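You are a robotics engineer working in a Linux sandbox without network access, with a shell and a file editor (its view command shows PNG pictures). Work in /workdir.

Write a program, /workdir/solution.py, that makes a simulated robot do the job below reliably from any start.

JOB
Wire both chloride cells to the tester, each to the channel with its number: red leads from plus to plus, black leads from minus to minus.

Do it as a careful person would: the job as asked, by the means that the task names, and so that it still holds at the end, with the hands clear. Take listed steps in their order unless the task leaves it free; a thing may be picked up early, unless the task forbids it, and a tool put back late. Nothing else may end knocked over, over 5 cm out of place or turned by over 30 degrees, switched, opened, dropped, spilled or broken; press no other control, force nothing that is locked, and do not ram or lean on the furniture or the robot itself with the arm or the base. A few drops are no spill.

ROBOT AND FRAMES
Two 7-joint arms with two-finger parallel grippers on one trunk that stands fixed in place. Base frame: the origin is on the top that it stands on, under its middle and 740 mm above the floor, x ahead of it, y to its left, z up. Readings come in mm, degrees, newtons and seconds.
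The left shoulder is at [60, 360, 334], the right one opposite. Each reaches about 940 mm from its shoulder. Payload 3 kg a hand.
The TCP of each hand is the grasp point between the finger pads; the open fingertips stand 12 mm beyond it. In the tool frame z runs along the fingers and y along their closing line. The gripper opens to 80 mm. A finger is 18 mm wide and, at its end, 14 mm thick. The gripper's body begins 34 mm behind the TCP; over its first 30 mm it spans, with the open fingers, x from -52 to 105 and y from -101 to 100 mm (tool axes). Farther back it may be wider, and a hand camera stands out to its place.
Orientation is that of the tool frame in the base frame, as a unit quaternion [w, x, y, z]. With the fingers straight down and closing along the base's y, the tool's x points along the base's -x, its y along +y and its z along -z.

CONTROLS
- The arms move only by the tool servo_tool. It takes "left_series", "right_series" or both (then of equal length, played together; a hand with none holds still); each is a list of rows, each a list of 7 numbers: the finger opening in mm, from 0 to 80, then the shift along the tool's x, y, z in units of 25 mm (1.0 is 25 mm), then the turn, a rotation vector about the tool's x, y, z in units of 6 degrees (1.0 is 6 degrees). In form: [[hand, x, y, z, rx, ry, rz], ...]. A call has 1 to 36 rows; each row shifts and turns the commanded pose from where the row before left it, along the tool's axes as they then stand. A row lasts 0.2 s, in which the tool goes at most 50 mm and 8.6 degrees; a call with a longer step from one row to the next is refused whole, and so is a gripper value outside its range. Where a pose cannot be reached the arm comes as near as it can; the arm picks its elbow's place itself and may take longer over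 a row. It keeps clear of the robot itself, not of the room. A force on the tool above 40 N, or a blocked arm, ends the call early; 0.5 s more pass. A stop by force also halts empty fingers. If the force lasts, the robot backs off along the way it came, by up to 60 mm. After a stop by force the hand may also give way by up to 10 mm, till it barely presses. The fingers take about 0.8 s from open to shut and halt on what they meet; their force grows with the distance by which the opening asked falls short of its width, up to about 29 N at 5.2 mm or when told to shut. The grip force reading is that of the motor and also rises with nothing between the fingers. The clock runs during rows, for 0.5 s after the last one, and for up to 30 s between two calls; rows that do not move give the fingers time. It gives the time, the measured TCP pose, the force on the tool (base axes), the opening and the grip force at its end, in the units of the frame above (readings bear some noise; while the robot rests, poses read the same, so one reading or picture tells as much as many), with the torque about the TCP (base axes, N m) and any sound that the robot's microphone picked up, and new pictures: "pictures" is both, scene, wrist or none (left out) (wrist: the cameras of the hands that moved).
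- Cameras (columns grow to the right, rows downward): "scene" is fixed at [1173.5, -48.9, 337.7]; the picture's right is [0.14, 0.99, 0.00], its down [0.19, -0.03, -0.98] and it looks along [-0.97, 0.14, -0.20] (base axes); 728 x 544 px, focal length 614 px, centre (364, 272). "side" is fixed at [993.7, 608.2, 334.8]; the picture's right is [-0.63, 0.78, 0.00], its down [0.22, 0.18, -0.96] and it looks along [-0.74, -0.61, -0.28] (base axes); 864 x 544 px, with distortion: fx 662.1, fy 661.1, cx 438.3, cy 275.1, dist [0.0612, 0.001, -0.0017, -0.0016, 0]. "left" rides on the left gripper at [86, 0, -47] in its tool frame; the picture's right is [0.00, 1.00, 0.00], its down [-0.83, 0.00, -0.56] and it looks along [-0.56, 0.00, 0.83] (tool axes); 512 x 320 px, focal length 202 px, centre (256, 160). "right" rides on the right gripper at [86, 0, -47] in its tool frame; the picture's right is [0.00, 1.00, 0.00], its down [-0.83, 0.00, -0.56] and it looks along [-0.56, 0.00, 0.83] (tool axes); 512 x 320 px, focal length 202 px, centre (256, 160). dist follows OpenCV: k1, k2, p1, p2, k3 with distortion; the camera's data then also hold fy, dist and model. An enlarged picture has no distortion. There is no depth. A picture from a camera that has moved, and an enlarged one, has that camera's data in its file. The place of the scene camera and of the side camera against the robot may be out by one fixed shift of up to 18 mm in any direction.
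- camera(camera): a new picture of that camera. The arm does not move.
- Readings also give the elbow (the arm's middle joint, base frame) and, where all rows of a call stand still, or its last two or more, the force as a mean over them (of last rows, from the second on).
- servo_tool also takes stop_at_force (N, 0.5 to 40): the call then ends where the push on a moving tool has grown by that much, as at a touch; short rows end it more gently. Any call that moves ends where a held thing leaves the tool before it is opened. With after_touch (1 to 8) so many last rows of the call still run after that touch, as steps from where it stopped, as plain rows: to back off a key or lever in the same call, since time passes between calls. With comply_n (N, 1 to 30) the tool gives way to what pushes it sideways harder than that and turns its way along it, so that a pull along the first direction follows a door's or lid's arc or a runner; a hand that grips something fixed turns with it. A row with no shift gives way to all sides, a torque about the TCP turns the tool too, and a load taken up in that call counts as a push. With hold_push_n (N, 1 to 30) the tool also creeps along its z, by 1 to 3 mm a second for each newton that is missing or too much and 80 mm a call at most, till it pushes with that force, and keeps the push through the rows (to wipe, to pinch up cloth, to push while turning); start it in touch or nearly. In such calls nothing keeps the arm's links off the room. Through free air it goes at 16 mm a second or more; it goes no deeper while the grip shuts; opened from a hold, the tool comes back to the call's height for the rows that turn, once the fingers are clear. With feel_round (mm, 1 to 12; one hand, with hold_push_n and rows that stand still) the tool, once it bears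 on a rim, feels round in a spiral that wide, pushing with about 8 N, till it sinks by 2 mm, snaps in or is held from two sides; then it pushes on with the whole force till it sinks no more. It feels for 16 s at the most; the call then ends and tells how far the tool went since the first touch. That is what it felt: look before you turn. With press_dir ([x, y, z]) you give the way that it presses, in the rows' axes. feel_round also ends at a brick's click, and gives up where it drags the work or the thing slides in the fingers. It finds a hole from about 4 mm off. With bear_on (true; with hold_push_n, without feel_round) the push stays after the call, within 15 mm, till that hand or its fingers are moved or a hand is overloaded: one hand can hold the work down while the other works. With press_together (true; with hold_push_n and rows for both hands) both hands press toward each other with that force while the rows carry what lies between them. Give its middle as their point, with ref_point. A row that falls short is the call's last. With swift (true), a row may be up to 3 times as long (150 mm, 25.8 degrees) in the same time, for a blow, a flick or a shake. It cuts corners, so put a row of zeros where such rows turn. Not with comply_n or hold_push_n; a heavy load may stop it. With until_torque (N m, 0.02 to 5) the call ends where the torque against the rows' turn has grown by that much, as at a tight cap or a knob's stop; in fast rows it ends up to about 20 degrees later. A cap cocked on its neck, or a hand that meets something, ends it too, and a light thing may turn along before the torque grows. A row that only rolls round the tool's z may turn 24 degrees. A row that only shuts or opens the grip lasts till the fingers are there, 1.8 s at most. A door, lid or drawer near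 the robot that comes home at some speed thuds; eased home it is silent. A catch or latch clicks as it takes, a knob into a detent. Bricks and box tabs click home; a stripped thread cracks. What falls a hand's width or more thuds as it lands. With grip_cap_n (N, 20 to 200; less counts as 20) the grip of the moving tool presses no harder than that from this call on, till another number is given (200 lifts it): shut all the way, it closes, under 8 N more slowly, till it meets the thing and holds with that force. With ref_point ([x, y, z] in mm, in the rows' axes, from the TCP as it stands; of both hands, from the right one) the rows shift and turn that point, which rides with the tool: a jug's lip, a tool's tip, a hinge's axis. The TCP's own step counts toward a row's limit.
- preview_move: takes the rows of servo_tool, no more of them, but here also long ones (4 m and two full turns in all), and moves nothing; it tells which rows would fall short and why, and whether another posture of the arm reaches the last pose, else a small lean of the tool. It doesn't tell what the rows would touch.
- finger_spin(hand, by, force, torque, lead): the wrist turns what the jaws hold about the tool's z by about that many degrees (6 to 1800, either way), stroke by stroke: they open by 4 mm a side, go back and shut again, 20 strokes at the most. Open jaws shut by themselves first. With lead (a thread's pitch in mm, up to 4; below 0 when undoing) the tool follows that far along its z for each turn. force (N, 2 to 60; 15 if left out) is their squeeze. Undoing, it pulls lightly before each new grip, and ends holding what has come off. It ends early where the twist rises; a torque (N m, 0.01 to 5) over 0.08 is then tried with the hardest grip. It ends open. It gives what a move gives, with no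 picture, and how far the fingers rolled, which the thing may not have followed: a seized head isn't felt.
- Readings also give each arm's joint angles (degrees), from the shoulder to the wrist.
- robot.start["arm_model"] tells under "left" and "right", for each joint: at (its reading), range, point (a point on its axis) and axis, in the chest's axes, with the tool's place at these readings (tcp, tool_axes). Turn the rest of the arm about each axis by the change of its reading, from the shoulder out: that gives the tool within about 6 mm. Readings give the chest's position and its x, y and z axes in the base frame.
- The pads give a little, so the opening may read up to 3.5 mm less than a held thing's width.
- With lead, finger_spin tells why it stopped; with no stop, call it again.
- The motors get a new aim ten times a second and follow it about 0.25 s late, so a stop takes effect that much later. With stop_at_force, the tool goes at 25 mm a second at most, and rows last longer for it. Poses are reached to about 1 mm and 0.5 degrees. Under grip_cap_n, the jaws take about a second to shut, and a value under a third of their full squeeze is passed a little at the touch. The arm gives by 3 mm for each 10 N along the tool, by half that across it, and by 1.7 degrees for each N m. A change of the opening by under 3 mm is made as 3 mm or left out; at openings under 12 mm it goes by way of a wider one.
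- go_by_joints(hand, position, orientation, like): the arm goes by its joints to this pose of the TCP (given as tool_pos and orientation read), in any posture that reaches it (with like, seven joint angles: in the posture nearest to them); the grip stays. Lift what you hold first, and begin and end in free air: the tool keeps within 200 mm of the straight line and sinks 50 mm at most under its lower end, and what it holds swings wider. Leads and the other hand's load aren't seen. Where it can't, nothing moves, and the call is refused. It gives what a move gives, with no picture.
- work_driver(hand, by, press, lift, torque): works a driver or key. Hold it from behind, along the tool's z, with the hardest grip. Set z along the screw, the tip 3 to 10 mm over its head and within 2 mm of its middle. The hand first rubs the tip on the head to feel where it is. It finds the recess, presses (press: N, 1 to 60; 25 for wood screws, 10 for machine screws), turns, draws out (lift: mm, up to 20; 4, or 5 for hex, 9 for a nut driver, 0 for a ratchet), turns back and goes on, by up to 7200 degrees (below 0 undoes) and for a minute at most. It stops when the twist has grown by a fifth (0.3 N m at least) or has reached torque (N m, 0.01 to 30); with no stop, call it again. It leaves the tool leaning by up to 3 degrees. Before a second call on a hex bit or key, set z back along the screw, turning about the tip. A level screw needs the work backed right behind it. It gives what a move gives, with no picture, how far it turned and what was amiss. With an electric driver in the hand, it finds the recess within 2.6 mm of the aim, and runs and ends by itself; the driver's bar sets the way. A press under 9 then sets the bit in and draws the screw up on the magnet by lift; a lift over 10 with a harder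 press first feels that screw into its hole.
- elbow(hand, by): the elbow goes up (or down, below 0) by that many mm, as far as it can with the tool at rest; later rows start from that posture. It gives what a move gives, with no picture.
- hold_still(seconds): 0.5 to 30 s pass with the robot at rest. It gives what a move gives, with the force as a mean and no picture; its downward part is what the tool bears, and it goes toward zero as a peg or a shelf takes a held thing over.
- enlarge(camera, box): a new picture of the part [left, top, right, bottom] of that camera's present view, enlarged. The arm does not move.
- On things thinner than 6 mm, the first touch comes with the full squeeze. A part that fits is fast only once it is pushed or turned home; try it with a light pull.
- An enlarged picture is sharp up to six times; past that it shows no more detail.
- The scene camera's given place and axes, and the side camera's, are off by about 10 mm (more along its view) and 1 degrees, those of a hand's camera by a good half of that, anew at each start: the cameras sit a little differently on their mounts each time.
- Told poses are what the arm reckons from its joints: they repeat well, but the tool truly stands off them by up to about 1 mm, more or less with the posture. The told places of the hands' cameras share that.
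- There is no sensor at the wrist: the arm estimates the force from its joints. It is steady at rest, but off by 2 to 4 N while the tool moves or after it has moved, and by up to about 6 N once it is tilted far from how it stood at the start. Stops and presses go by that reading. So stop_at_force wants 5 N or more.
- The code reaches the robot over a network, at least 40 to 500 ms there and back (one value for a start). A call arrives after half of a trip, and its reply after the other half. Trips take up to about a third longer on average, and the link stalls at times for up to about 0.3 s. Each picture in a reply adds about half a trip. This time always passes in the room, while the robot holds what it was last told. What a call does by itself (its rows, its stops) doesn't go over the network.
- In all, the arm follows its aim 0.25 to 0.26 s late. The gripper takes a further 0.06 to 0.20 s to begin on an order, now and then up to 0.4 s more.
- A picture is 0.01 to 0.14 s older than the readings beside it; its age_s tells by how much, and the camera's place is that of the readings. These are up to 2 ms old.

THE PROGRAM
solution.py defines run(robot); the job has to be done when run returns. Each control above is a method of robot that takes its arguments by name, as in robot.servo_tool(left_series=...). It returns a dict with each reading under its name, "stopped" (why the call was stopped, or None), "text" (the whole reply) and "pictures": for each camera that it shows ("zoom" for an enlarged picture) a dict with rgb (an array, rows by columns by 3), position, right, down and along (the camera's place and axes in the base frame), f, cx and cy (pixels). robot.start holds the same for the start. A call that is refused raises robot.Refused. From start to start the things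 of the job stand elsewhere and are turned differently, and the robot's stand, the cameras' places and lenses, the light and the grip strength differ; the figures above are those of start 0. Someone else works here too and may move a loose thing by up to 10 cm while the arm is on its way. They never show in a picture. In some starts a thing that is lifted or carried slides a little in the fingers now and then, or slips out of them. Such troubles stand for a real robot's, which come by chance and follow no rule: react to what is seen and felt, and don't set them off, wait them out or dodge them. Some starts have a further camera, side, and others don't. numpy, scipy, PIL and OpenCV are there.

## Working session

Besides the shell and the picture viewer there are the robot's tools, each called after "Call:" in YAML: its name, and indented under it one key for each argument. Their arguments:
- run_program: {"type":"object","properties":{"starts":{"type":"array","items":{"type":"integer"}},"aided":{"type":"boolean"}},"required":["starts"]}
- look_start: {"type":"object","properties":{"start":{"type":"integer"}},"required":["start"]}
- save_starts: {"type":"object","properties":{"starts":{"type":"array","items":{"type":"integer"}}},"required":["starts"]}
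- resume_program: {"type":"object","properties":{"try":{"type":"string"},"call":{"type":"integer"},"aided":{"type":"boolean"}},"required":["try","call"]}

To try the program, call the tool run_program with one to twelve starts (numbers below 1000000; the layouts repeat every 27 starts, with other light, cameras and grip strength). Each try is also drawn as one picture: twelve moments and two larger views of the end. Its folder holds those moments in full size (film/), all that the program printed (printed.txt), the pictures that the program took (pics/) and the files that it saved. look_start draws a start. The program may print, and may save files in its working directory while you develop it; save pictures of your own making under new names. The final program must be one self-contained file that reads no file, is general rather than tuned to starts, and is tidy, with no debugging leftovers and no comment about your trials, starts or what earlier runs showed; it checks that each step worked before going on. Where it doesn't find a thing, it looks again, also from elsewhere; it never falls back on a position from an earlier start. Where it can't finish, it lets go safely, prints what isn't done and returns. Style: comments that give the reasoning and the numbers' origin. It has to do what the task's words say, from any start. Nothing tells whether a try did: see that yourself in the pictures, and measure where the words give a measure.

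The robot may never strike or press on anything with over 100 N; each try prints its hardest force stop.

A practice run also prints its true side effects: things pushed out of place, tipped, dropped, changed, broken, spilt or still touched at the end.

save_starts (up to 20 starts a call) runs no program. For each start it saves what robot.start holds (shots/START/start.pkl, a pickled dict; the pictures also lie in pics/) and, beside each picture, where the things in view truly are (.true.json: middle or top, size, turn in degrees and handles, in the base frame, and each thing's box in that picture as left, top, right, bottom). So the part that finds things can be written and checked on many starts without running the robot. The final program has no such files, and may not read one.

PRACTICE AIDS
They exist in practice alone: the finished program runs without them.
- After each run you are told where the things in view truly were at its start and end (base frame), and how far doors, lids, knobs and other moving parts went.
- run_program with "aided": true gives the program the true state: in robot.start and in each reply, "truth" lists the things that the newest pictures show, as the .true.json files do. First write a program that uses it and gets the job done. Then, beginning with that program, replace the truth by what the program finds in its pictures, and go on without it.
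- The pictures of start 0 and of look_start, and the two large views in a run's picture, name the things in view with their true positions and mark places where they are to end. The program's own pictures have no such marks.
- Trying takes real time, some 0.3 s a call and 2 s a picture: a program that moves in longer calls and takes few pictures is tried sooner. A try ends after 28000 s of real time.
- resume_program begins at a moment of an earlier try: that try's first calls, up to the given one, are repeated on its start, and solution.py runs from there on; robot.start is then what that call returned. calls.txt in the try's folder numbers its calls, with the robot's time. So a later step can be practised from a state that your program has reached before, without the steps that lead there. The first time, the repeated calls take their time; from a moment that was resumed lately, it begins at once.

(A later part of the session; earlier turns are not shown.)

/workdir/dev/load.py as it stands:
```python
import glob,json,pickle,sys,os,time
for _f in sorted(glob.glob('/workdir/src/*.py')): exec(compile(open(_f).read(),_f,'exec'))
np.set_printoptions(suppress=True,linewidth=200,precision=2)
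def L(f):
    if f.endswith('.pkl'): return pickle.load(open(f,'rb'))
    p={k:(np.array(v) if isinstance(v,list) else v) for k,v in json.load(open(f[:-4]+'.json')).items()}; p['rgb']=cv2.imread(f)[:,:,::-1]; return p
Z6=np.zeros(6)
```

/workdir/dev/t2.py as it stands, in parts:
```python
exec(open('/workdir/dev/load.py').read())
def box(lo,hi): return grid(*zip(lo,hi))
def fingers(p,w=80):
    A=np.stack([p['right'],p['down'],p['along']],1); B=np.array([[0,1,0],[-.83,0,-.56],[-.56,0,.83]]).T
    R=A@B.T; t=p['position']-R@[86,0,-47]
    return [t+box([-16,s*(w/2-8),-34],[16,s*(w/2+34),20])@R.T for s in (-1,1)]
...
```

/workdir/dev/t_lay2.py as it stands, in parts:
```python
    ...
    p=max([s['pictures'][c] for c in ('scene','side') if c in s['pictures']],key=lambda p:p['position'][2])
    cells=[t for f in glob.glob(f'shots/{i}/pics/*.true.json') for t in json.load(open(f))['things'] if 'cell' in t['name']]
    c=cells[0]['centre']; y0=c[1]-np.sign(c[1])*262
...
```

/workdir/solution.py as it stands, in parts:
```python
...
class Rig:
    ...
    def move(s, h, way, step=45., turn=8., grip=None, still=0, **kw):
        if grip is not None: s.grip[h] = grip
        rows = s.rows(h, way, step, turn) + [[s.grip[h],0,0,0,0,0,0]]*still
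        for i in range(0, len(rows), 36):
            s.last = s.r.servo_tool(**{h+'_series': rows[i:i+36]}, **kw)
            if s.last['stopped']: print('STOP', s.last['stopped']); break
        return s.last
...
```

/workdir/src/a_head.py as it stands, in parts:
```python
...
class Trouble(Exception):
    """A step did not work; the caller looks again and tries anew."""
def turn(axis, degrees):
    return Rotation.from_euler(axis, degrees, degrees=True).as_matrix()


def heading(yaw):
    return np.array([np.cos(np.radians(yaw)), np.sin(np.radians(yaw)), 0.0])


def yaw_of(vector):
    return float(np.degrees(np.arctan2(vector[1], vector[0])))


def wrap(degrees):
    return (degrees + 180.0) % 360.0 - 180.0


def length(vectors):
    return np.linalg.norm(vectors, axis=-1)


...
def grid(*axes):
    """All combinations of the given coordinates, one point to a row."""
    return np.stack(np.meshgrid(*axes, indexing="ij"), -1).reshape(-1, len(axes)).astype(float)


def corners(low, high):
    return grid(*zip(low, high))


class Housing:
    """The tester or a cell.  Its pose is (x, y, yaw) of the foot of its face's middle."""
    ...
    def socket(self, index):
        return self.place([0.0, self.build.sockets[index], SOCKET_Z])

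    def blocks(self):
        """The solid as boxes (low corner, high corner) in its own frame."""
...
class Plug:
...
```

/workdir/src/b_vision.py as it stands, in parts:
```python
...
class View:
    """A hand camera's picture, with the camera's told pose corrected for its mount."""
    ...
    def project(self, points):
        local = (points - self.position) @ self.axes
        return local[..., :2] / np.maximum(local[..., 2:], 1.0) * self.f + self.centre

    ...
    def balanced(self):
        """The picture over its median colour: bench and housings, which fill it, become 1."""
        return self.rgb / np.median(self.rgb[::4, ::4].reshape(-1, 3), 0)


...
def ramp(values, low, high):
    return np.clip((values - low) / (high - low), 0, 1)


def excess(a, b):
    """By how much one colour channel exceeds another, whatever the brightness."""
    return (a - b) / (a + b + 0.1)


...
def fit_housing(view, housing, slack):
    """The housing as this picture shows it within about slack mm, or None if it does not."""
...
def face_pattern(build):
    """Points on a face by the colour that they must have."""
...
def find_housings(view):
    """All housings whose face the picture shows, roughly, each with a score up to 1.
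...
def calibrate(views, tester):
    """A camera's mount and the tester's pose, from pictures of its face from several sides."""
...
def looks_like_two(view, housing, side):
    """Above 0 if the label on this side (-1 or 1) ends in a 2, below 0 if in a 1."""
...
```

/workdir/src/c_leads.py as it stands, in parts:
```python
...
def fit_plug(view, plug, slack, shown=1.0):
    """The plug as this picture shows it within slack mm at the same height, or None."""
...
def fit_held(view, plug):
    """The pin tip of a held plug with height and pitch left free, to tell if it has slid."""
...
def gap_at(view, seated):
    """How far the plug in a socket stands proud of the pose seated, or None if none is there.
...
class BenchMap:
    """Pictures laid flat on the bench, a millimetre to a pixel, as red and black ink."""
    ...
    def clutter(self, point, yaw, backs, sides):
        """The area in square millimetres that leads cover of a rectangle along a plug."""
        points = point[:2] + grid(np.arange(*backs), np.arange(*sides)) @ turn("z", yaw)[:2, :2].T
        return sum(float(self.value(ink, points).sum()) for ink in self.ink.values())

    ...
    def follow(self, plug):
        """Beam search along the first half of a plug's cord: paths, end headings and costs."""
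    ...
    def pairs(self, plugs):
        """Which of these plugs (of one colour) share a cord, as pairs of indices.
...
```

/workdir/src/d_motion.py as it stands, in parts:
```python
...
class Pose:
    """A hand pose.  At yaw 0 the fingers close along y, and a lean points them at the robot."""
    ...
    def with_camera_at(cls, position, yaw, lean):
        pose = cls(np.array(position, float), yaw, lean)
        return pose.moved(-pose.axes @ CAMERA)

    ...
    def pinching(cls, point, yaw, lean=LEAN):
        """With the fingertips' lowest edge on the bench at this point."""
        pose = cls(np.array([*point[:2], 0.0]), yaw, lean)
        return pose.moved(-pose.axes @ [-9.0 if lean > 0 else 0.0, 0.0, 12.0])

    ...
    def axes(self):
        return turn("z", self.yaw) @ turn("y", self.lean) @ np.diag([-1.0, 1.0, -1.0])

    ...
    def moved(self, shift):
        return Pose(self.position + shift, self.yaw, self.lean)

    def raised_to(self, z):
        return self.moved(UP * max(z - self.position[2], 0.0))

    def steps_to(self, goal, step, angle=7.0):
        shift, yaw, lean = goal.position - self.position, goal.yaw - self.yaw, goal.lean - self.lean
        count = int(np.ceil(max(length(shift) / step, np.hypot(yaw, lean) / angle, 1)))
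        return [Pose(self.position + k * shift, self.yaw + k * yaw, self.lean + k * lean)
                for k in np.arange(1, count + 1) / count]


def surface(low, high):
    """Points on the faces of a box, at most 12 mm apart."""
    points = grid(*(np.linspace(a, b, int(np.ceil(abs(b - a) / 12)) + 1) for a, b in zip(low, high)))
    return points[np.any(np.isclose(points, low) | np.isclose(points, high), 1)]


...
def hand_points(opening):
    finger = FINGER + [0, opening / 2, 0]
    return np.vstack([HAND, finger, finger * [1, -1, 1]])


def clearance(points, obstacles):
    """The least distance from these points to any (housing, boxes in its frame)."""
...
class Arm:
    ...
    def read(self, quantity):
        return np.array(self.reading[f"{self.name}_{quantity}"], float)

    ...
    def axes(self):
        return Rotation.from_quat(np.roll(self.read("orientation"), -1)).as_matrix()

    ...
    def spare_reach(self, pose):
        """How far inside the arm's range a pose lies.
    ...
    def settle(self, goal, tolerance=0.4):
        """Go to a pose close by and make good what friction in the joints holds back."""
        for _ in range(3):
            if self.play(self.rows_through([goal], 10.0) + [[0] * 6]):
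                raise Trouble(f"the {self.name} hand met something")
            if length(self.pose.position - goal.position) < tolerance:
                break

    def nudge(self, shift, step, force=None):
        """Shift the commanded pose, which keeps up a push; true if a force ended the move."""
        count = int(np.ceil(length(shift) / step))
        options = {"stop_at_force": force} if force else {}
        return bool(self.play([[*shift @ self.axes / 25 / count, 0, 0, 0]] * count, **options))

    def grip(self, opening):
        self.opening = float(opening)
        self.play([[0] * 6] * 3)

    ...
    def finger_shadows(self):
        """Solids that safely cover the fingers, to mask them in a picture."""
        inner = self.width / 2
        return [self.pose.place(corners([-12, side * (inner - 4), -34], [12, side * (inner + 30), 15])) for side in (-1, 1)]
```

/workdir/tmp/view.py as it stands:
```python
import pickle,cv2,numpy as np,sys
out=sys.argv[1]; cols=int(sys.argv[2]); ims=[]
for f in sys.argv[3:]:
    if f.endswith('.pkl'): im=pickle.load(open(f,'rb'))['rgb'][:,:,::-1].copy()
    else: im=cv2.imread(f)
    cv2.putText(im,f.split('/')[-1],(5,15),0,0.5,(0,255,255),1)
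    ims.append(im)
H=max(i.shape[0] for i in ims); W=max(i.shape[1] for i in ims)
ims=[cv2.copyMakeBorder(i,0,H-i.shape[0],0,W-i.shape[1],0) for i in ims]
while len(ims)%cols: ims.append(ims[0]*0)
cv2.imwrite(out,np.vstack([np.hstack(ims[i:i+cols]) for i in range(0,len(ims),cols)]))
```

```bash
cd /workdir && cat > src/e_job.py <<'E'


# ----------------------------------------------------------------------------------- job

GRIP_BACK = 24.0             # the fingertips take a plug's body this far behind its front
GRIP_OPENING = 24.0          # 5 mm of play on either side of a plug


@dataclass(eq=False)
class Port:
    """A socket that is to get a plug."""
    name: str
    housing: Housing
    index: int
    seated: bool = False

    def plug(self, gap=0.0):
        """A plug in line with the socket, its body's front so far from the face."""
        front = self.housing.socket(self.index) + gap * heading(self.housing.yaw)
        return Plug(COLOURS[self.index % 2], front, self.housing.yaw)


@dataclass(eq=False)
class Wire:
    """A connection to make: its two ports, in the order of their y, and where its lead lay."""
    colour: str
    ports: list
    spot: np.ndarray = None

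    @property
    def seated(self):
        return [port for port in self.ports if port.seated]

    @property
    def done(self):
        return len(self.seated) == 2


def holding(plug):
    """The hand's pose when it holds a plug that is placed like this."""
    return Pose.pinching(plug.at(GRIP_BACK), plug.yaw).moved(UP * (plug.front[2] - BODY_RADIUS))


class Station:
    """What stands on the bench, and how the arms get about between it."""

    def __init__(self, robot):
        self.arms = [Arm(robot, "right", -1), Arm(robot, "left", 1)]
        self.arm = None      # the one at work; the other is parked
        self.tester = None
        self.cells = []
        self.wires = []

    @property
    def housings(self):
        return [h for h in (self.tester, *self.cells) if h is not None]

    @property
    def ports(self):
        return [port for wire in self.wires for port in wire.ports]

    def obstacles(self, without=None):
        found = []
        for housing in self.housings:
            sides = [housing.build.sockets[p.index] for p in self.ports if p.housing is housing and p.seated]
            plugs = [([0, s - 8, SOCKET_Z - 7], [BODY + 5, s + 8, SOCKET_Z + 7]) for s in sides]
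            if housing is not without:
                found.append((housing, np.array(housing.blocks() + plugs, float)))
        return found

    def room(self, pose, opening=GRIP_OPENING, without=None):
        return clearance(pose.place(hand_points(opening)), self.obstacles(without))

    def use(self, arm):
        if self.arm is not arm:
            self.park()
            self.arm = arm

    def park(self):
        if self.arm is not None:
            self.travel(self.arm.parking)
            self.arm = None

    def arm_for(self, *poses):
        """The arm at work if it reaches all these poses with some to spare, else the better one."""
        spare = {arm: min(arm.spare_reach(pose) for pose in poses) for arm in self.arms}
        best = max(self.arms, key=lambda arm: min(spare[arm], 60) + 45 * (arm is self.arm and spare[arm] > 0))
        return best if spare[best] > -10 else None

    def travel(self, goal, step=40.0, ceiling=260.0):
        """Go to a pose above the leads, straight if that is clear, else further out or higher up."""
        arm = self.arm
        start, goal_above = arm.pose.raised_to(TRAVEL_Z), goal.raised_to(TRAVEL_Z)
        opening = max(arm.opening, arm.width)
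        needed = min(12.0, self.room(start, opening) - 1, self.room(goal_above, opening) - 1)
        for out, height in itertools.product((0, 30, 60, 100, 140), (TRAVEL_Z, ceiling)):
            middle = [p.moved(out * heading(0)).raised_to(height) for p in (start, goal_above)]
            for way in ([goal_above], [middle[0], goal_above], [middle[1], goal_above], [*middle, goal_above]):
                poses = [p for a, b in zip([start, *way], way) for p in a.steps_to(b, 15.0)]
                if all(self.room(p, opening) >= needed and arm.spare_reach(p) > -15 for p in poses):
                    return arm.move(start, *way, goal, step=step)
        raise Trouble("there is no clear way for the hand")

    def look_from(self, camera, yaw, lean, at=None, zoom=1.0):
        self.travel(Pose.with_camera_at(camera, yaw, lean))
        return self.arm.look(at, zoom)

    def search(self, stations):
        """Look at the row of housings from these places along the bench, one after the other."""
        for y in stations:
            pose = Pose.with_camera_at([450, y, 300], 0, 58)
            if self.arm.spare_reach(pose) > 0:
                self.travel(pose)
                view = self.arm.look()
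                yield view, [housing for _, housing in find_housings(view)]

    def calibrate_camera(self):
        """Four pictures of the tester, turned toward this arm as far as its reach demands."""
        arm, tester = self.arm, self.tester
        for shift in np.linspace(0, 1, 5) * arm.side:
            aim = tester.place([0, 60 * shift, 65])
            poses = [Pose.with_camera_at(aim + out * heading(yaw) + up * UP, yaw, lean)
                     for out, up, bearing, lean in ((155, 205, 30 * arm.side, 55), (150, 205, 0, 60),
                                                    (155, 205, -30 * arm.side, 55), (85, 215, 0, 36))
                     for yaw in [tester.yaw + bearing + 25 * shift]]
            if min(map(arm.spare_reach, poses)) > 10:
                break
        views = []
        for pose in poses:
            self.travel(pose)
            views.append(arm.look(tester.place([0, 0, 65]), 1.5))
        arm.mount, fitted = calibrate(views, tester)
        tester.pose = fitted.pose
        return views

    def face_view(self, housing):
        """A close picture of a cell's face, to which its pose is fitted."""
        for swing in (0, 20, -20, 40, -40):
            yaw = housing.yaw + swing
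            pose = Pose.with_camera_at(housing.place([0, 0, 240]) + 130 * heading(yaw), yaw, 58)
            if self.arm.spare_reach(pose) > 0 and self.room(pose, self.arm.opening) > 15:
                self.travel(pose)
                view = self.arm.look(housing.place([0, 0, 80]), 1.8)
                fitted = fit_housing(view, housing, 12)
                if fitted:
                    housing.pose = fitted.pose
                    return view
        return None

    def find_cell(self, side):
        """The cell on this side of the tester and a close picture of it."""
        middle = self.tester.pose[1]
        # With the hand's room between them, a cell's middle is about 260 mm from the tester's.
        for _, housings in self.search(middle + side * np.array([260, 340, 180, 440])):
            for cell in housings:
                if cell.build is CELL and side * (cell.pose[1] - middle) > TESTER.half_width:
                    view = self.face_view(cell)
                    if view:
                        return cell, view
        raise Trouble("a cell was not found")

    def find_tester(self):
        for arm in self.arms:
            self.use(arm)
            for _, housings in self.search(arm.side * np.array([60, 220, -80, 380])):
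                for housing in housings:
                    if housing.build is TESTER:
                        self.tester = housing
                        try:
                            return self.calibrate_camera()
                        except Trouble:
                            self.tester = None
        raise Trouble("the tester was not found")

    def survey(self):
        """Calibrate both cameras, find the housings and read which cell belongs to which channel."""
        for arm in sorted(self.arms, key=lambda a: -a.side * a.pose.position[1]):
            arm.move(arm.parking)
        views = self.find_tester()
        cell_twos, first = {}, self.arm
        for arm in sorted(self.arms, key=lambda a: a is not first):
            if arm is not first:
                self.use(arm)
                views += self.calibrate_camera()
            cell, view = self.find_cell(arm.side)
            self.cells.append(cell)
            cell_twos[cell] = sum(looks_like_two(view, cell, side) for side in (-1, 1))
        channel_twos = {side: sum(looks_like_two(view, self.tester, side) for view in views) for side in (-1, 1)}
        for number, cell, side in zip((1, 2), sorted(cell_twos, key=cell_twos.get), sorted(channel_twos, key=channel_twos.get)):
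            for index, (colour, pole) in enumerate(zip(COLOURS, ("minus", "plus"))):
                ports = [Port(f"cell {number} {pole}", cell, index),
                         Port(f"channel {number} {pole}", self.tester, index + 1 + side)]
                self.wires.append(Wire(colour, sorted(ports, key=lambda port: port.plug().front[1])))

    def hidden(self):
        """What hides the bench in a picture: housings, seated plugs and the fingers."""
        return self.arm.finger_shadows() + [housing.place(corners(low - 2, high + 2))
                                            for housing, boxes in self.obstacles() for low, high in boxes]

    def map_bench(self, stations):
        """From straight above, with the fingers beyond the bench's edge as far as the reach allows."""
        bench = BenchMap()
        for y in sorted(stations, key=lambda y: abs(y - self.arm.pose.position[1]) if self.arm else y):
            poses = [Pose.with_camera_at([x, y, 330], 0, lean) for x, lean in ((520, 36), (490, 30), (460, 24))]
            arm = self.arm_for(poses[-1])
            if arm:
                self.use(arm)
                arm.opening = 80.0
                self.travel(next((p for p in poses if arm.spare_reach(p) > 0), poses[-1]))
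                bench.add(arm.look(np.array([430, y, 0.0]), 1.3), self.hidden())
        return bench


class Job(Station):
    """Wiring, plug by plug.  Each attempt starts from a fresh look at the bench."""

    # -- making room at a cell

    def socket_room(self, cell, others):
        """The hand's least distance from the other housings while it plugs into this cell."""
        points = hand_points(GRIP_OPENING)
        return min(clearance(holding(Port("", cell, index).plug(gap)).place(points), others)
                   for gap in (-3, 20, 45) for index in (0, 1))

    def roomy_pose(self, cell):
        """The nearest pose of a cell that lets the hand, which is 204 mm wide, past the tester."""
        others = self.obstacles(without=cell)
        shell = np.vstack([surface(*box) for box in cell.blocks()])
        least = min(clearance(cell.place(shell), others) - 1, 5.0)
        changes = grid(np.arange(0, 101, 4), np.arange(-48, 49, 4), np.arange(-45, 46, 3))
        shares = np.c_[length(changes[:, :2]) / 50, np.abs(changes[:, 2]) / 30]     # of what may stay
        for change in changes[np.argsort(shares.max(1) + 0.2 * shares.sum(1))]:
            if (self.socket_room(shifted(cell, change), others) > 9 and
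                    all(clearance(shifted(cell, k * change).place(shell), others) > least for k in (0.3, 0.6, 1))):
                return shifted(cell, change)
        raise Trouble("no place for the cell leaves room for the hand")

    def drag(self, cell, goal):
        """Slide a cell to a goal by the top front edge of its block nearer to the tester."""
        side = CELL.sockets[int(cell.pose[1] < self.tester.pose[1])]
        start, end = (Pose(h.place([-1, side, CELL.height - 1]), h.yaw, 35.0) for h in (cell, goal))
        self.use(self.arm_for(start, end) or self.arm)
        arm = self.arm
        arm.opening = 62.0
        self.travel(start.moved(-35 * start.axes[:, 2]))
        if arm.nudge(start.position - arm.pose.position, 5.0, force=10):
            arm.move(start.moved(-40 * start.axes[:, 2]))
            raise Trouble("the fingers met the cell")
        try:
            arm.grip(0)
            if abs(arm.width - 45) > 5:
                raise Trouble("the fingers missed the cell's block")
            arm.move(*start.steps_to(end, 4.0, 1.5))
        finally:
            cell.pose = np.array([*arm.pose.position[:2] - turn("z", arm.pose.yaw)[:2, :2] @ [-1, side], arm.pose.yaw])
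            arm.grip(62)
            arm.move(arm.pose.moved(-45 * arm.axes[:, 2]), step=15.0)

    def relocate(self, cell):
        """Measure a cell anew, and search for it if it is no longer where it was."""
        if not self.face_view(cell):
            cell.pose = self.find_cell(np.sign(cell.pose[1] - self.tester.pose[1]))[0].pose

    def make_room(self, cell):
        for _ in range(4):
            if self.socket_room(cell, self.obstacles(without=cell)) > 4:
                return
            self.use(self.arm_for(holding(Port("", cell, 0).plug(60)), holding(Port("", cell, 1).plug(60))) or self.arm)
            self.relocate(cell)
            before = Housing(CELL, cell.pose)
            try:
                self.drag(cell, self.roomy_pose(cell))
            finally:
                self.relocate(cell)
                self.dragged[cell] = self.dragged.get(cell, 0) + change_between(before, cell)
        raise Trouble("the cell does not move clear of the tester")

    def put_back(self, cell):
        """A cell may end 50 mm and 30 degrees from where it stood; stay a fifth inside that."""
        for _ in range(3):
            change = self.dragged.get(cell, np.zeros(3))
            share = max(length(change[:2]) / 50, abs(change[2]) / 30)
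            if share < 0.8:
                return
            self.use(self.arm_for(holding(Port("", cell, 0).plug(60)), holding(Port("", cell, 1).plug(60))) or self.arm)
            self.relocate(cell)
            before = Housing(CELL, cell.pose)
            try:
                self.drag(cell, shifted(cell, change * (0.4 / share - 1)))
            finally:
                self.relocate(cell)
                self.dragged[cell] = change + change_between(before, cell)

    # -- finding a lead

    def loose_ends(self, bench, wire):
        """The lying plugs on this map that belong to the wire's lead, or [] if that is in doubt."""
        twin = next(w for w in self.wires if w.colour == wire.colour and w is not wire)
        loose = [plug for plug in bench.plugs(wire.colour)
                 if all(length(plug.front - place) > 8 for place in self.mistaken)][:6]
        if twin.done:
            return loose[:2 - len(wire.seated)]
        owners = [None] * len(loose) + [w for w in (wire, twin) for _ in w.seated]
        ends = loose + [port.plug() for w in (wire, twin) for port in w.seated]
        leads = {}
        for pair in bench.pairs(ends):
            owner = next((owners[k] for k in pair if owners[k]), None)
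            if owner is None:    # an untouched lead goes to the wire to which it lies nearer
                spot = np.mean([ends[k].front for k in pair], 0)
                owner = min((w for w in (wire, twin) if not w.seated), key=lambda w: length(w.spot - spot), default=None)
            leads.setdefault(owner, pair)
        if wire in leads:
            return [loose[k] for k in leads[wire] if k < len(loose)]
        if twin in leads and len(bench.views) > 1:
            return [plug for k, plug in enumerate(loose) if k not in leads[twin]][:2 - len(wire.seated)]
        return []

    def whole_bench(self, offset=0.0):
        return self.map_bench(self.tester.pose[1] + offset + np.array([-330, -110, 110, 330]))

    def allot_leads(self):
        """Of the two leads of a colour, each goes to the wire on its side of the bench."""
        bench = self.whole_bench()
        for colour in COLOURS:
            wires = sorted((w for w in self.wires if w.colour == colour), key=lambda w: w.ports[0].plug().front[1])
            plugs = bench.plugs(colour)[:6]
            spots = sorted((np.mean([plugs[k].front for k in pair], 0) for pair in bench.pairs(plugs)[:2]), key=lambda s: s[1])
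            for k, wire in enumerate(wires):
                wire.spot = spots[k] if len(spots) == 2 else np.mean([port.plug(100).front for port in wire.ports], 0)

    def find_lead(self, wire):
        near = np.mean([wire.spot[1]] + [port.plug().front[1] for port in wire.seated])
        for look in (lambda: self.map_bench([near]), self.whole_bench, lambda: self.whole_bench(110.0)):
            bench = look()
            plugs = self.loose_ends(bench, wire)
            if plugs:
                wire.spot = np.mean([plug.front for plug in plugs], 0)
                return bench, plugs
        self.mistaken.clear()
        raise Trouble(f"a {wire.colour} lead was not found")

    # -- taking a plug

    def fingers_fit(self, bench, pose, point):
        """Whether the fingers can come down on the bench either side of this point."""
        half = GRIP_OPENING / 2
        return (all(bench.clutter(point, pose.yaw, (-17, 15), sides) < 25 for sides in ((half + 1, half + 16), (-half - 15, -half)))
                and self.can_stand(pose))

    def can_stand(self, pose):
        return self.arm_for(pose) is not None and min(self.room(pose), self.room(pose.raised_to(TRAVEL_Z))) > 4

    def plug_grips(self, bench, plug):
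        """Poses in which to take a plug for plugging, the best first.

        The flat pads turn a plug into line as they close, so the hand may come askew.
        """
        for skew, back in itertools.product((0, 10, -10, 20, -20, 30, -30), (GRIP_BACK, GRIP_BACK - 3, GRIP_BACK + 2)):
            pose = Pose.pinching(plug.at(back), plug.yaw + skew)
            if abs(pose.yaw) < 100 and self.fingers_fit(bench, pose, plug.at(back)):
                yield pose

    def tug_grips(self, bench, plug):
        """Poses in which to take a lead anywhere, with the distance from the plug's front and
        the direction of the lead there; near the plug first, where the stiff cord steers it best."""
        cord = bench.follow(plug)[0][0]
        places = [(back, plug.at(back), plug.yaw) for back in (18, 8, 26)]
        places += [(BODY + BOOT + k * bench.STEP, cord[k], yaw_of(cord[k + 1] - cord[k - 1])) for k in range(2, 28, 2)]
        for (back, point, yaw), skew, lean in itertools.product(places, (0, 15, -15, 30, -30), (0.0, 20.0, LEAN)):
            for hand_yaw in (wrap(yaw + skew), wrap(yaw + skew + 180)):
                pose = Pose.pinching(point, hand_yaw, lean)
                if abs(hand_yaw) < 95 and self.fingers_fit(bench, pose, point):
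                    yield pose, back, yaw + skew

    def pinch(self, pose):
        """Come down until the fingertips touch the bench, and close."""
        arm = self.arm
        arm.opening = GRIP_OPENING
        self.travel(pose.moved(10 * UP), step=25.0)
        touched = arm.nudge(pose.position - 5 * UP - arm.pose.position, 2.5, force=6)
        if arm.pose.position[2] > pose.position[2] + 3 or not touched:
            raise Trouble("the fingertips did not come down on the bench")
        arm.grip(0)
        if arm.width < 2:
            raise Trouble("the fingers closed on nothing")

    def free_place(self, bench, wire, near, back=GRIP_BACK):
        """A clear place close to near where a plug can lie facing the housings and be taken."""
        places = []
        for x, y in grid(np.arange(340, 481, 14), near[1] + np.arange(-112, 113, 14)):
            plug = Plug(wire.colour, np.array([x, y, BODY_RADIUS]), 0.0)
            reach = max([length(port.plug(BODY + BOOT).front - plug.at(BODY + BOOT)) for port in wire.seated], default=0)
            if reach < CORD - 90 and x + back < 570:
                places.append((bench.clutter(plug.front, 0, (-20, 60), (-36, 37)) / 2 + length(plug.front[:2] - near[:2]), plug))
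        for _, plug in sorted(places, key=lambda place: place[0]):
            if self.room(holding(plug)) > 25 and self.arm.spare_reach(holding(plug)) > 0:
                return plug
        raise Trouble("there is no free place for a plug")

    def set_down(self, pose):
        """Lower what the fingers hold onto the bench and let go."""
        arm = self.arm
        self.travel(pose.moved(18 * UP), step=20.0, ceiling=TRAVEL_Z)
        arm.nudge(pose.position + 1 * UP - arm.pose.position, 3.0, force=6)
        self.let_go()

    def let_go(self):
        arm = self.arm
        arm.grip(GRIP_OPENING)
        arm.move(arm.pose.moved(30 * UP), step=10.0)

    def tug(self, bench, wire, plug, port):
        """Pull a plug that is covered, askew or hemmed in to a place where it can be taken."""
        pose, back, yaw = next(self.tug_grips(bench, plug), (None, 0, 0))
        if pose is None:
            raise Trouble("the fingers fit nowhere on the lead")
        self.use(self.arm_for(pose))
        place = self.free_place(bench, wire, np.array([max(plug.front[0], 420), plug.front[1]]), back)
        goal = Pose.pinching(place.at(back), np.clip(pose.yaw - wrap(yaw), -90, 90), pose.lean)
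        print(f"tug {plug.front} {plug.yaw:.0f} back {back} hand {pose.yaw:.0f} {pose.lean} -> {place.front} {goal.yaw:.0f}")
        self.pinch(pose)
        self.set_down(goal)

    # -- plugging in

    def hover_look(self, bench, plug):
        """A close look from above a plug on the way to it; it may have been moved meanwhile."""
        arm = self.arm
        arm.opening = 80.0
        poses = [Pose.pinching(plug.at(GRIP_BACK), share * np.clip(plug.yaw, -60, 60), lean).moved(lift * UP)
                 for lift, lean in ((75, LEAN), (130, 30.0)) for share in (1, 0.5, 0)]
        pose = next((p for p in poses if self.room(p, arm.opening) > 10 and arm.spare_reach(p) > 0), None)
        if pose is None:
            raise Trouble("the hand cannot get above the plug")
        self.travel(pose)
        view = arm.look(plug.at(BODY / 2), 1.6)
        fitted = fit_plug(view, plug, 5)
        if fitted is None:
            self.mistaken.append(plug.front)
            raise Trouble("the plug is not where it was seen")
        bench.add(view, self.hidden())
        return fitted

    def look_at_held(self, plug):
        return self.arm.look(plug.at(8), 3.0)

    def take(self, bench, plug, pose):
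        """Pinch a plug and see how it lies in the fingers while its height is still known."""
        arm = self.arm
        self.pinch(pose)
        if abs(arm.width - 12) > 1.6:
            raise Trouble("the fingers hold something else than the plug's body")
        point = pose.place(np.array([-9.0, 0, 12]))
        back = length(point[:2] - plug.front[:2])
        guess = Plug(plug.colour, point + BODY_RADIUS * UP - back * heading(pose.yaw), pose.yaw)
        view = self.look_at_held(guess)
        fitted = fit_plug(view, guess, 3, shown=0.6)
        if fitted is None:
            raise Trouble("the plug does not show between the fingers")
        return Hold(arm, view, fitted)

    def aim(self, port, hold):
        """Look at the socket from in front of it, and follow it if it has been moved."""
        housing = port.housing
        for _ in range(4):
            self.travel(hold.pose_for(port.plug(PIN + 62)).raised_to(TRAVEL_Z + 6), step=20.0, ceiling=TRAVEL_Z)
            view = self.arm.look()
            fitted = fit_housing(view, housing, 8)
            if fitted is None:
                raise Trouble("the socket is not where it was seen")
            shift = length(fitted.socket(port.index) - housing.socket(port.index))
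            print('aim',port.name,fitted.pose-housing.pose)
            housing.pose = fitted.pose
            if shift < 6:
                return
        raise Trouble("the socket does not stay in place")

    def find_hole(self, port, hold):
        """Feel for the hole with a light push, round the aim if need be.

        The pin finds the hole from 1.3 mm off.  Height is what the camera above sees worst,
        so that is varied first.  A hard push beside the hole would tilt the plug in the fingers.
        """
        arm, out = self.arm, heading(port.housing.yaw)
        for aside, up in ((0, 0), (0, 1.8), (0, -1.8), (1.8, 0.9), (-1.8, -0.9), (-1.8, 0.9), (1.8, -0.9), (0, 3.6), (0, -3.6)):
            offset = aside * heading(port.housing.yaw + 90) + up * UP
            arm.settle(hold.pose_for(port.plug(PIN + 4)).moved(offset))
            view = self.look_at_held(hold.plug())
            slid = hold.slid(view)
            miss = port.plug(PIN + 4).front + offset - hold.plug(view).front
            print('align',miss,'by tool',port.plug(PIN + 4).front + offset - hold.plug().front,'slid',slid)
            if length(miss - (miss @ out) * out) > 0.5:
                arm.settle(arm.pose.moved(miss - (miss @ out) * out))
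            start = arm.pose
            stopped = arm.nudge(-(13 - miss @ out) * out, 2.0, force=8)
            depth = (start.position - arm.pose.position) @ out - (4 - miss @ out)
            print('probe',aside,up,round(depth,1),stopped,arm.read('contact_force'))
            if depth > 3.5:
                return start.moved(-(4 - miss @ out + PIN) * out)
            arm.move(start, step=5.0)
        raise Trouble("the pin does not find the hole")

    def push_home(self, port, home):
        """Push in small steps till the plug clicks: 17 N do that, and from 20 N a cell slides."""
        arm, out = self.arm, heading(port.housing.yaw)
        step = (arm.pose.position - home.position) @ out - 2
        for _ in range(10):
            stopped = arm.nudge(-step * out, 2.0)
            force = arm.read("contact_force") @ out
            print('push',round((home.position-arm.pose.position)@out,1),round(force,1),arm.reading.get("heard"),stopped)
            if "click" in str(arm.reading.get("heard")):
                return
            if stopped or force > 28:
                break
            step = 1.5
        raise Trouble("the plug does not click home")

    def check_port(self, port):
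        """Look at a socket from in front; tells how far its plug stands proud, None if it has none."""
        pose = holding(port.plug(PIN + 62)).raised_to(TRAVEL_Z + 20)
        self.use(self.arm_for(pose) or self.arm)
        self.travel(pose)
        fitted = fit_housing(self.arm.look(), port.housing, 8)
        if fitted:
            port.housing.pose = fitted.pose
        gap = gap_at(self.arm.look(port.plug().at(20), 3.0), port.plug())
        print('check',port.name,gap,fitted is not None)
        return gap

    def plug_in(self, wire):
        """One attempt at the next plug of a wire."""
        bench, plugs = self.find_lead(wire)
        ports = [port for port in wire.ports if not port.seated]
        if len(plugs) == 2:      # keep their order, so that the cord gets no twist
            plugs.sort(key=lambda plug: plug.front[1])
            # The plug left lying is disturbed least if the two stay about as far apart as they were.
            choices = sorted(zip(plugs, ports, plugs[::-1]), key=lambda c: abs(length(c[1].plug().front - c[2].front) - 150))
        else:
            choices = [(plugs[0], min(ports, key=lambda port: length(port.plug().front - plugs[0].front)))]
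        plug, port = max(choices, key=lambda c: any(self.plug_grips(bench, c[0])))[:2]
        print('plug',port.name,plug.front,plug.yaw,round(plug.score,2),[round(j[0]) for j in getattr(bench,'joins',[])[:4]],'t',self.arm.reading['time_s'])
        at_socket = [holding(port.plug(gap)) for gap in (0, PIN + 62)]
        lying = holding(Plug(plug.colour, plug.front, np.clip(plug.yaw, -60, 60)))
        arm = self.arm_for(lying, *at_socket)
        self.use(arm or self.arm_for(lying) or self.arm)
        plug = self.hover_look(bench, plug)
        pose = next(self.plug_grips(bench, plug), None)
        if pose is None or arm is None:
            return self.tug(bench, wire, plug, port)
        try:
            hold = self.take(bench, plug, pose)
            print('held',hold.front,hold.skew,'skew',round(pose.yaw-plug.yaw),self.arm.width,self.arm.pose.position[2])
            self.aim(port, hold)
            home = self.find_hole(port, hold)
            self.push_home(port, home)
        except Trouble:
            if 9 < arm.width < 15 and arm.pose.position[2] > 30:
                arm.move(arm.pose.moved(25 * heading(arm.pose.yaw)), step=5.0)
                place = self.free_place(bench, wire, port.plug(110).front)
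                wire.spot = place.front
                self.set_down(holding(place))
            else:
                self.let_go()
            raise
        self.let_go()
        gap = self.check_port(port)
        port.seated = True

    def work(self):
        self.dragged, self.mistaken = {}, []
        self.survey()
        print('survey',self.tester.pose,[c.pose for c in self.cells],[a.mount for a in self.arms],[p.name for p in self.ports])
        self.allot_leads()
        print('spots',[w.spot for w in self.wires])
        near = self.arm.side
        for wire in sorted(self.wires, key=lambda w: -near * np.sign(w.spot[1] - self.tester.pose[1]) * 1000 - abs(w.ports[0].plug().front[1] + w.ports[1].plug().front[1] - 2 * self.tester.pose[1])):
            cell = next(port.housing for port in wire.ports if port.housing is not self.tester)
            for _ in range(8):
                try:
                    if not wire.done:
                        self.make_room(cell)
                        self.plug_in(wire)
                except Trouble as trouble:
                    print("TROUBLE", trouble)
        for cell in self.cells:
            print('dragged',self.dragged.get(cell))
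            self.put_back(cell)
        self.park()


class Hold:
    """How a plug lies in the fingers, measured while it was still on the bench."""

    def __init__(self, arm, view, plug):
        self.arm, self.colour = arm, plug.colour
        self.front = (plug.front - arm.pose.position) @ arm.axes
        self.skew = plug.yaw - arm.pose.yaw
        self.in_camera = (plug.front - view.position) @ view.axes
        self.reference = self.measure(view)

    def plug(self, view=None):
        """Where the plug is now, by the arm's reading or, more steadily, by a picture's."""
        front = view.position + view.axes @ self.in_camera if view else self.arm.pose.position + self.arm.axes @ self.front
        return Plug(self.colour, front, self.arm.pose.yaw)

    def measure(self, view):
        plug = self.plug(view)
        values, share = fit_held(view, plug)
        return np.r_[(values[:3] - plug.front) @ turn("z", plug.yaw), values[3] - plug.yaw, values[4], share]

    def slid(self, view):
        return self.measure(view) - self.reference

    def pose_for(self, plug):
        pose = Pose(plug.front, plug.yaw)
        return pose.moved(-pose.axes @ self.front)


def shifted(cell, change):
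    """A cell with its middle shifted and turned by (x, y, degrees)."""
    yaw = cell.yaw + change[2]
    return Housing(CELL, [*(cell.middle + CELL.depth / 2 * heading(yaw))[:2] + change[:2], yaw])


def change_between(before, after):
    return np.array([*(after.middle - before.middle)[:2], after.yaw - before.yaw])


def run(robot):
    Job(robot).work()
E
cat > dev/hooks.py <<'E'


# ---- development hooks
import pickle, time as _time
np.set_printoptions(suppress=True, precision=2, linewidth=200)
_n = [0]
_look = Arm.look
def _look2(self, at=None, zoom=1.0):
    v = _look(self, at, zoom); _n[0] += 1
    import sys
    tag = sys._getframe(1).f_code.co_name
    pickle.dump(dict(rgb=v.rgb.astype(np.uint8), f=v.f, cx=v.centre[0], cy=v.centre[1], position=v.told[0], right=v.told[1][:, 0], down=v.told[1][:, 1], along=v.told[1][:, 2],
                     mount=self.mount.copy(), tool=self.pose.position, axes=self.axes, width=self.width, time=self.reading['time_s'], at=at), open(f'v{_n[0]:03d}_{tag}.pkl', 'wb'))
    return v
Arm.look = _look2
_le = Job.loose_ends
def _le2(self, bench, wire):
    r = _le(self, bench, wire)
    im = np.full((*bench.SIZE, 3), 255.); im -= bench.ink['black'][..., None] * 255; im -= bench.ink['red'][..., None] * [255, 255, 0]
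    im = (im.clip(0, 255) * (.8 + .2 * bench.seen[..., None])).astype(np.uint8)
    P = lambda x: tuple(int(v) for v in (x[:2] - bench.ORIGIN)[::-1])
    for p in r: cv2.arrowedLine(im, P(p.at(30)), P(p.at(-18)), (255, 120, 0), 2)
    c = np.flatnonzero(bench.seen.any(0))
    cv2.imwrite(f'm{_n[0]:03d}.png', im[60:560, c[0]:c[-1]])
    return r
Job.loose_ends = _le2
E
cat > build.sh <<'E'
#!/bin/bash
cd /workdir
if [ "$1" = final ]; then cat src/*.py > solution.py; else cat src/*.py dev/hooks.py $1 > solution.py; fi
python -c "import solution" && wc -l solution.py; rm -rf __pycache__
E
chmod +x build.sh && ./build.sh && cat > dev/t3.py <<'E'
exec(open('/workdir/dev/load.py').read())
class R: start=L('shots/0/start.pkl')
for i in range(20):
    cells={tuple(t['centre']):t for f in glob.glob(f'shots/{i}/pics/*.true.json') for t in json.load(open(f))['things'] if 'cell' in t['name']}.values()
    if len(cells)<2: print(i,'?'); continue
    j=Job(R); j.cells=[Housing(CELL,[*(np.array(t['centre'])+65*heading(t['yaw']-90))[:2],t['yaw']-90]) for t in cells]
    j.tester=Housing(TESTER,[308,np.mean([h.middle[1] for h in j.cells]),0])
    out=[]
    for c in j.cells:
        r=j.socket_room(c,j.obstacles(without=c)); t=time.time()
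        out.append((c.pose.round().tolist(),round(float(r)),change_between(c,j.roomy_pose(c)).round().tolist() if r<=4 else None,round(time.time()-t,1)))
    print(i,out)
E
python dev/t3.py
```

```text
1423 solution.py
0 [([307.0, 316.0, -2.0], 21, None, 0.0), ([300.0, -203.0, 2.0], 14, None, 0.0)]
1 ?
2 ?
3 ?
4 [([321.0, -380.0, 15.0], 1, [0.0, 0.0, -3.0], 0.0), ([272.0, 113.0, -6.0], 0, [12.0, 0.0, 9.0], 0.3)]
5 ?
6 ?
7 ?
8 ?
9 [([286.0, -201.0, 13.0], 0, [16.0, 0.0, -9.0], 0.4), ([328.0, 299.0, -3.0], 40, None, 0.0)]
10 ?
11 [([318.0, -411.0, 8.0], 17, None, 0.0), ([254.0, 119.0, 3.0], 0, [0.0, 12.0, 6.0], 0.2)]
12 ?
13 [([319.0, -306.0, -1.0], 41, None, 0.0), ([272.0, 204.0, -29.0], 0, [32.0, 0.0, 21.0], 3.8)]
14 ?
15 [([332.0, 419.0, -7.0], 33, None, 0.0), ([238.0, -75.0, 27.0], 0, [0.0, -36.0, -24.0], 5.6)]
16 ?
17 ?
18 [([322.0, -306.0, 13.0], 8, None, 0.0), ([296.0, 212.0, 9.0], 37, None, 0.0)]
19 ?
```

Call:
run_program:
  starts: [0]
  aided: true

```text
start 0: the program crashed; ended at 32 s after 19 calls; force stops 0; side effects: none; picture: runs/010_start0/film.png
truly, at the start (base frame, mm): black lead middle [509.0, -234.0, 3.0]; black plug middle [408.0, -304.0, 7.0], turned 94.0 degrees; black plug middle [399.0, -181.0, 7.0], turned 94.0 degrees; red lead middle [492.0, 121.0, 4.0]; red plug middle [425.0, 19.0, 7.0], turned 116.0 degrees; red plug middle [369.0, 129.0, 7.0], turned 117.0 degrees; black lead middle [551.0, 26.0, 3.0]; black plug middle [447.0, -40.0, 7.0], turned 92.0 degrees; black plug middle [443.0, 84.0, 7.0], turned 92.0 degrees; red lead middle [534.0, 419.0, 3.0]; red plug middle [477.0, 310.0, 7.0], turned 122.0 degrees; red plug middle [411.0, 415.0, 7.0], turned 122.0 degrees; chloride cell middle [242.0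, 318.0, 72.0], turned 88.0 degrees; chloride cell middle [235.0, -205.0, 72.0], turned 92.0 degrees
truly, at the end (base frame, mm): black lead middle [509.0, -234.0, 3.0]; black plug middle [408.0, -304.0, 7.0], turned 94.0 degrees; black plug middle [399.0, -181.0, 7.0], turned 94.0 degrees; red lead middle [492.0, 121.0, 4.0]; red plug middle [425.0, 19.0, 7.0], turned 116.0 degrees; red plug middle [369.0, 129.0, 7.0], turned 117.0 degrees; black lead middle [551.0, 26.0, 3.0]; black plug middle [447.0, -40.0, 7.0], turned 92.0 degrees; black plug middle [443.0, 84.0, 7.0], turned 92.0 degrees; red lead middle [534.0, 419.0, 3.0]; red plug middle [477.0, 310.0, 7.0], turned 122.0 degrees; red plug middle [411.0, 415.0, 7.0], turned 122.0 degrees; chloride cell middle [242.0, 318.0, 72.0], turned 88.0 degrees
Traceback (most recent call last):
  File "solution.py", line 1397, in run
    Job(robot).work()
    ~~~~~~~~~~~~~~~^^
  File "solution.py", line 1338, in work
    self.survey()
    ~~~~~~~~~~~^^
  File "solution.py", line 946, in survey
    views = self.find_tester()
  File "solution.py", line 940, in find_tester
    raise Trouble("the tester was not found")
<run_path>.Trouble: the tester was not found
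```

```bash
cd /workdir && wc -l src/* && ls runs/010_start0 && python tmp/view.py tmp/v.png 3 runs/010_start0/v*.pkl && cut -c1-150 runs/010_start0/calls.txt
```

```text
  135 src/a_head.py
  241 src/b_vision.py
  208 src/c_leads.py
  183 src/d_motion.py
  630 src/e_job.py
 1397 total
calls.txt
film
film.png
pics
printed.txt
solution.py
v001_search.pkl
v002_search.pkl
v003_search.pkl
v004_search.pkl
v005_search.pkl
v006_search.pkl
v007_search.pkl
v008_search.pkl
1 2.2 s servo_tool
2 5.2 s servo_tool
3 8.8 s servo_tool
4 8.9 s camera
5 10.9 s servo_tool
6 11.0 s camera
7 13.7 s servo_tool
8 13.8 s camera
9 17.3 s servo_tool
10 17.4 s camera
11 19.8 s servo_tool
12 23.4 s servo_tool
13 23.5 s camera
14 25.6 s servo_tool
15 25.7 s camera
16 28.4 s servo_tool
17 28.4 s camera
18 31.9 s servo_tool
19 32.0 s camera
```

View /workdir/tmp/v.png

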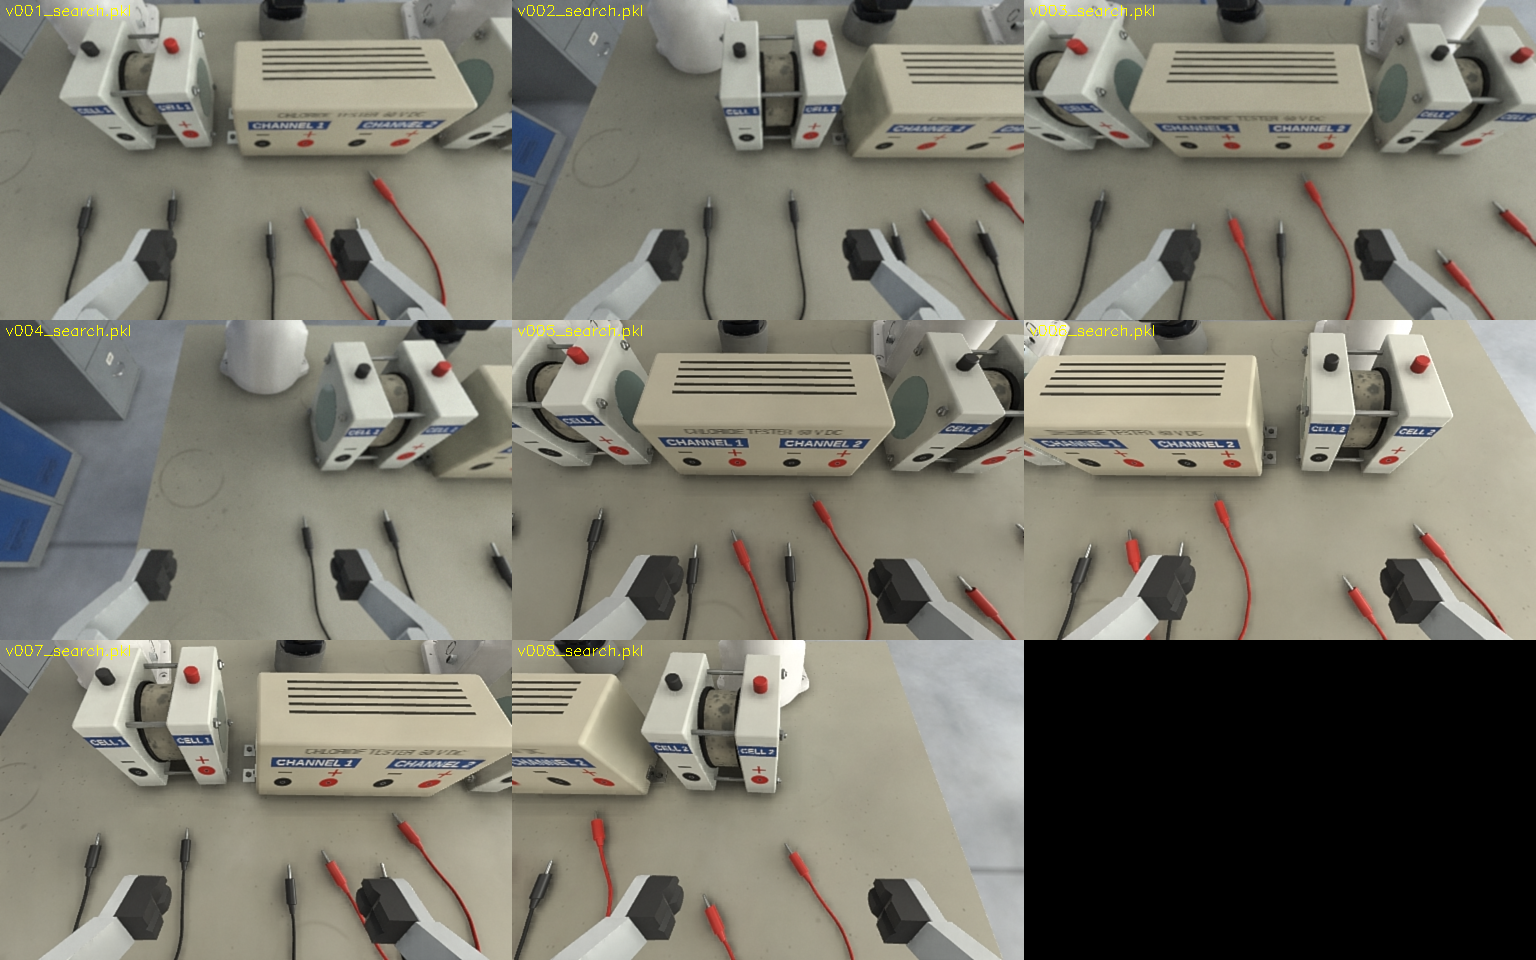

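```bash
cd /workdir && cat > dev/t4.py <<'E'
exec(open('/workdir/dev/load.py').read())
ims=[]
for f in sorted(glob.glob('runs/010_start0/v*'))[:6:2]:
    view=View(L(f),Z6)
    r, g, b = cv2.split(view.balanced())
    blue = cv2.morphologyEx(ramp(excess(b, r), 0.15, 0.3), cv2.MORPH_CLOSE, np.ones((5, 5)))
    red = ramp(excess(r, g), 0.1, 0.3)
    dark = ramp(g / (cv2.dilate(g, np.ones((15, 15))) + 0.01), 0.7, 0.45)
    im=cv2.resize(np.dstack([blue,dark*(1-red)*(1-blue),red])*255,None,fx=3,fy=3,interpolation=0)
    T=Housing(TESTER,[298.5,57,0])
    for k,P in face_pattern(TESTER).items():
        for u in view.project(T.place(P)): cv2.circle(im,tuple((u*3).astype(int).tolist()),1,(255,255,255))
    ims.append(im[200:520])
    print([(round(s,2),h.build is TESTER,h.pose) for s,h in find_housings(view)])
cv2.imwrite('tmp/v.png',np.vstack(ims))
E
python dev/t4.py
```

```text
[]
[]
[][ WARN:0@0.326] global loadsave.cpp:1063 imwrite_ Unsupported depth image for selected encoder is fallbacked to CV_8U.
```

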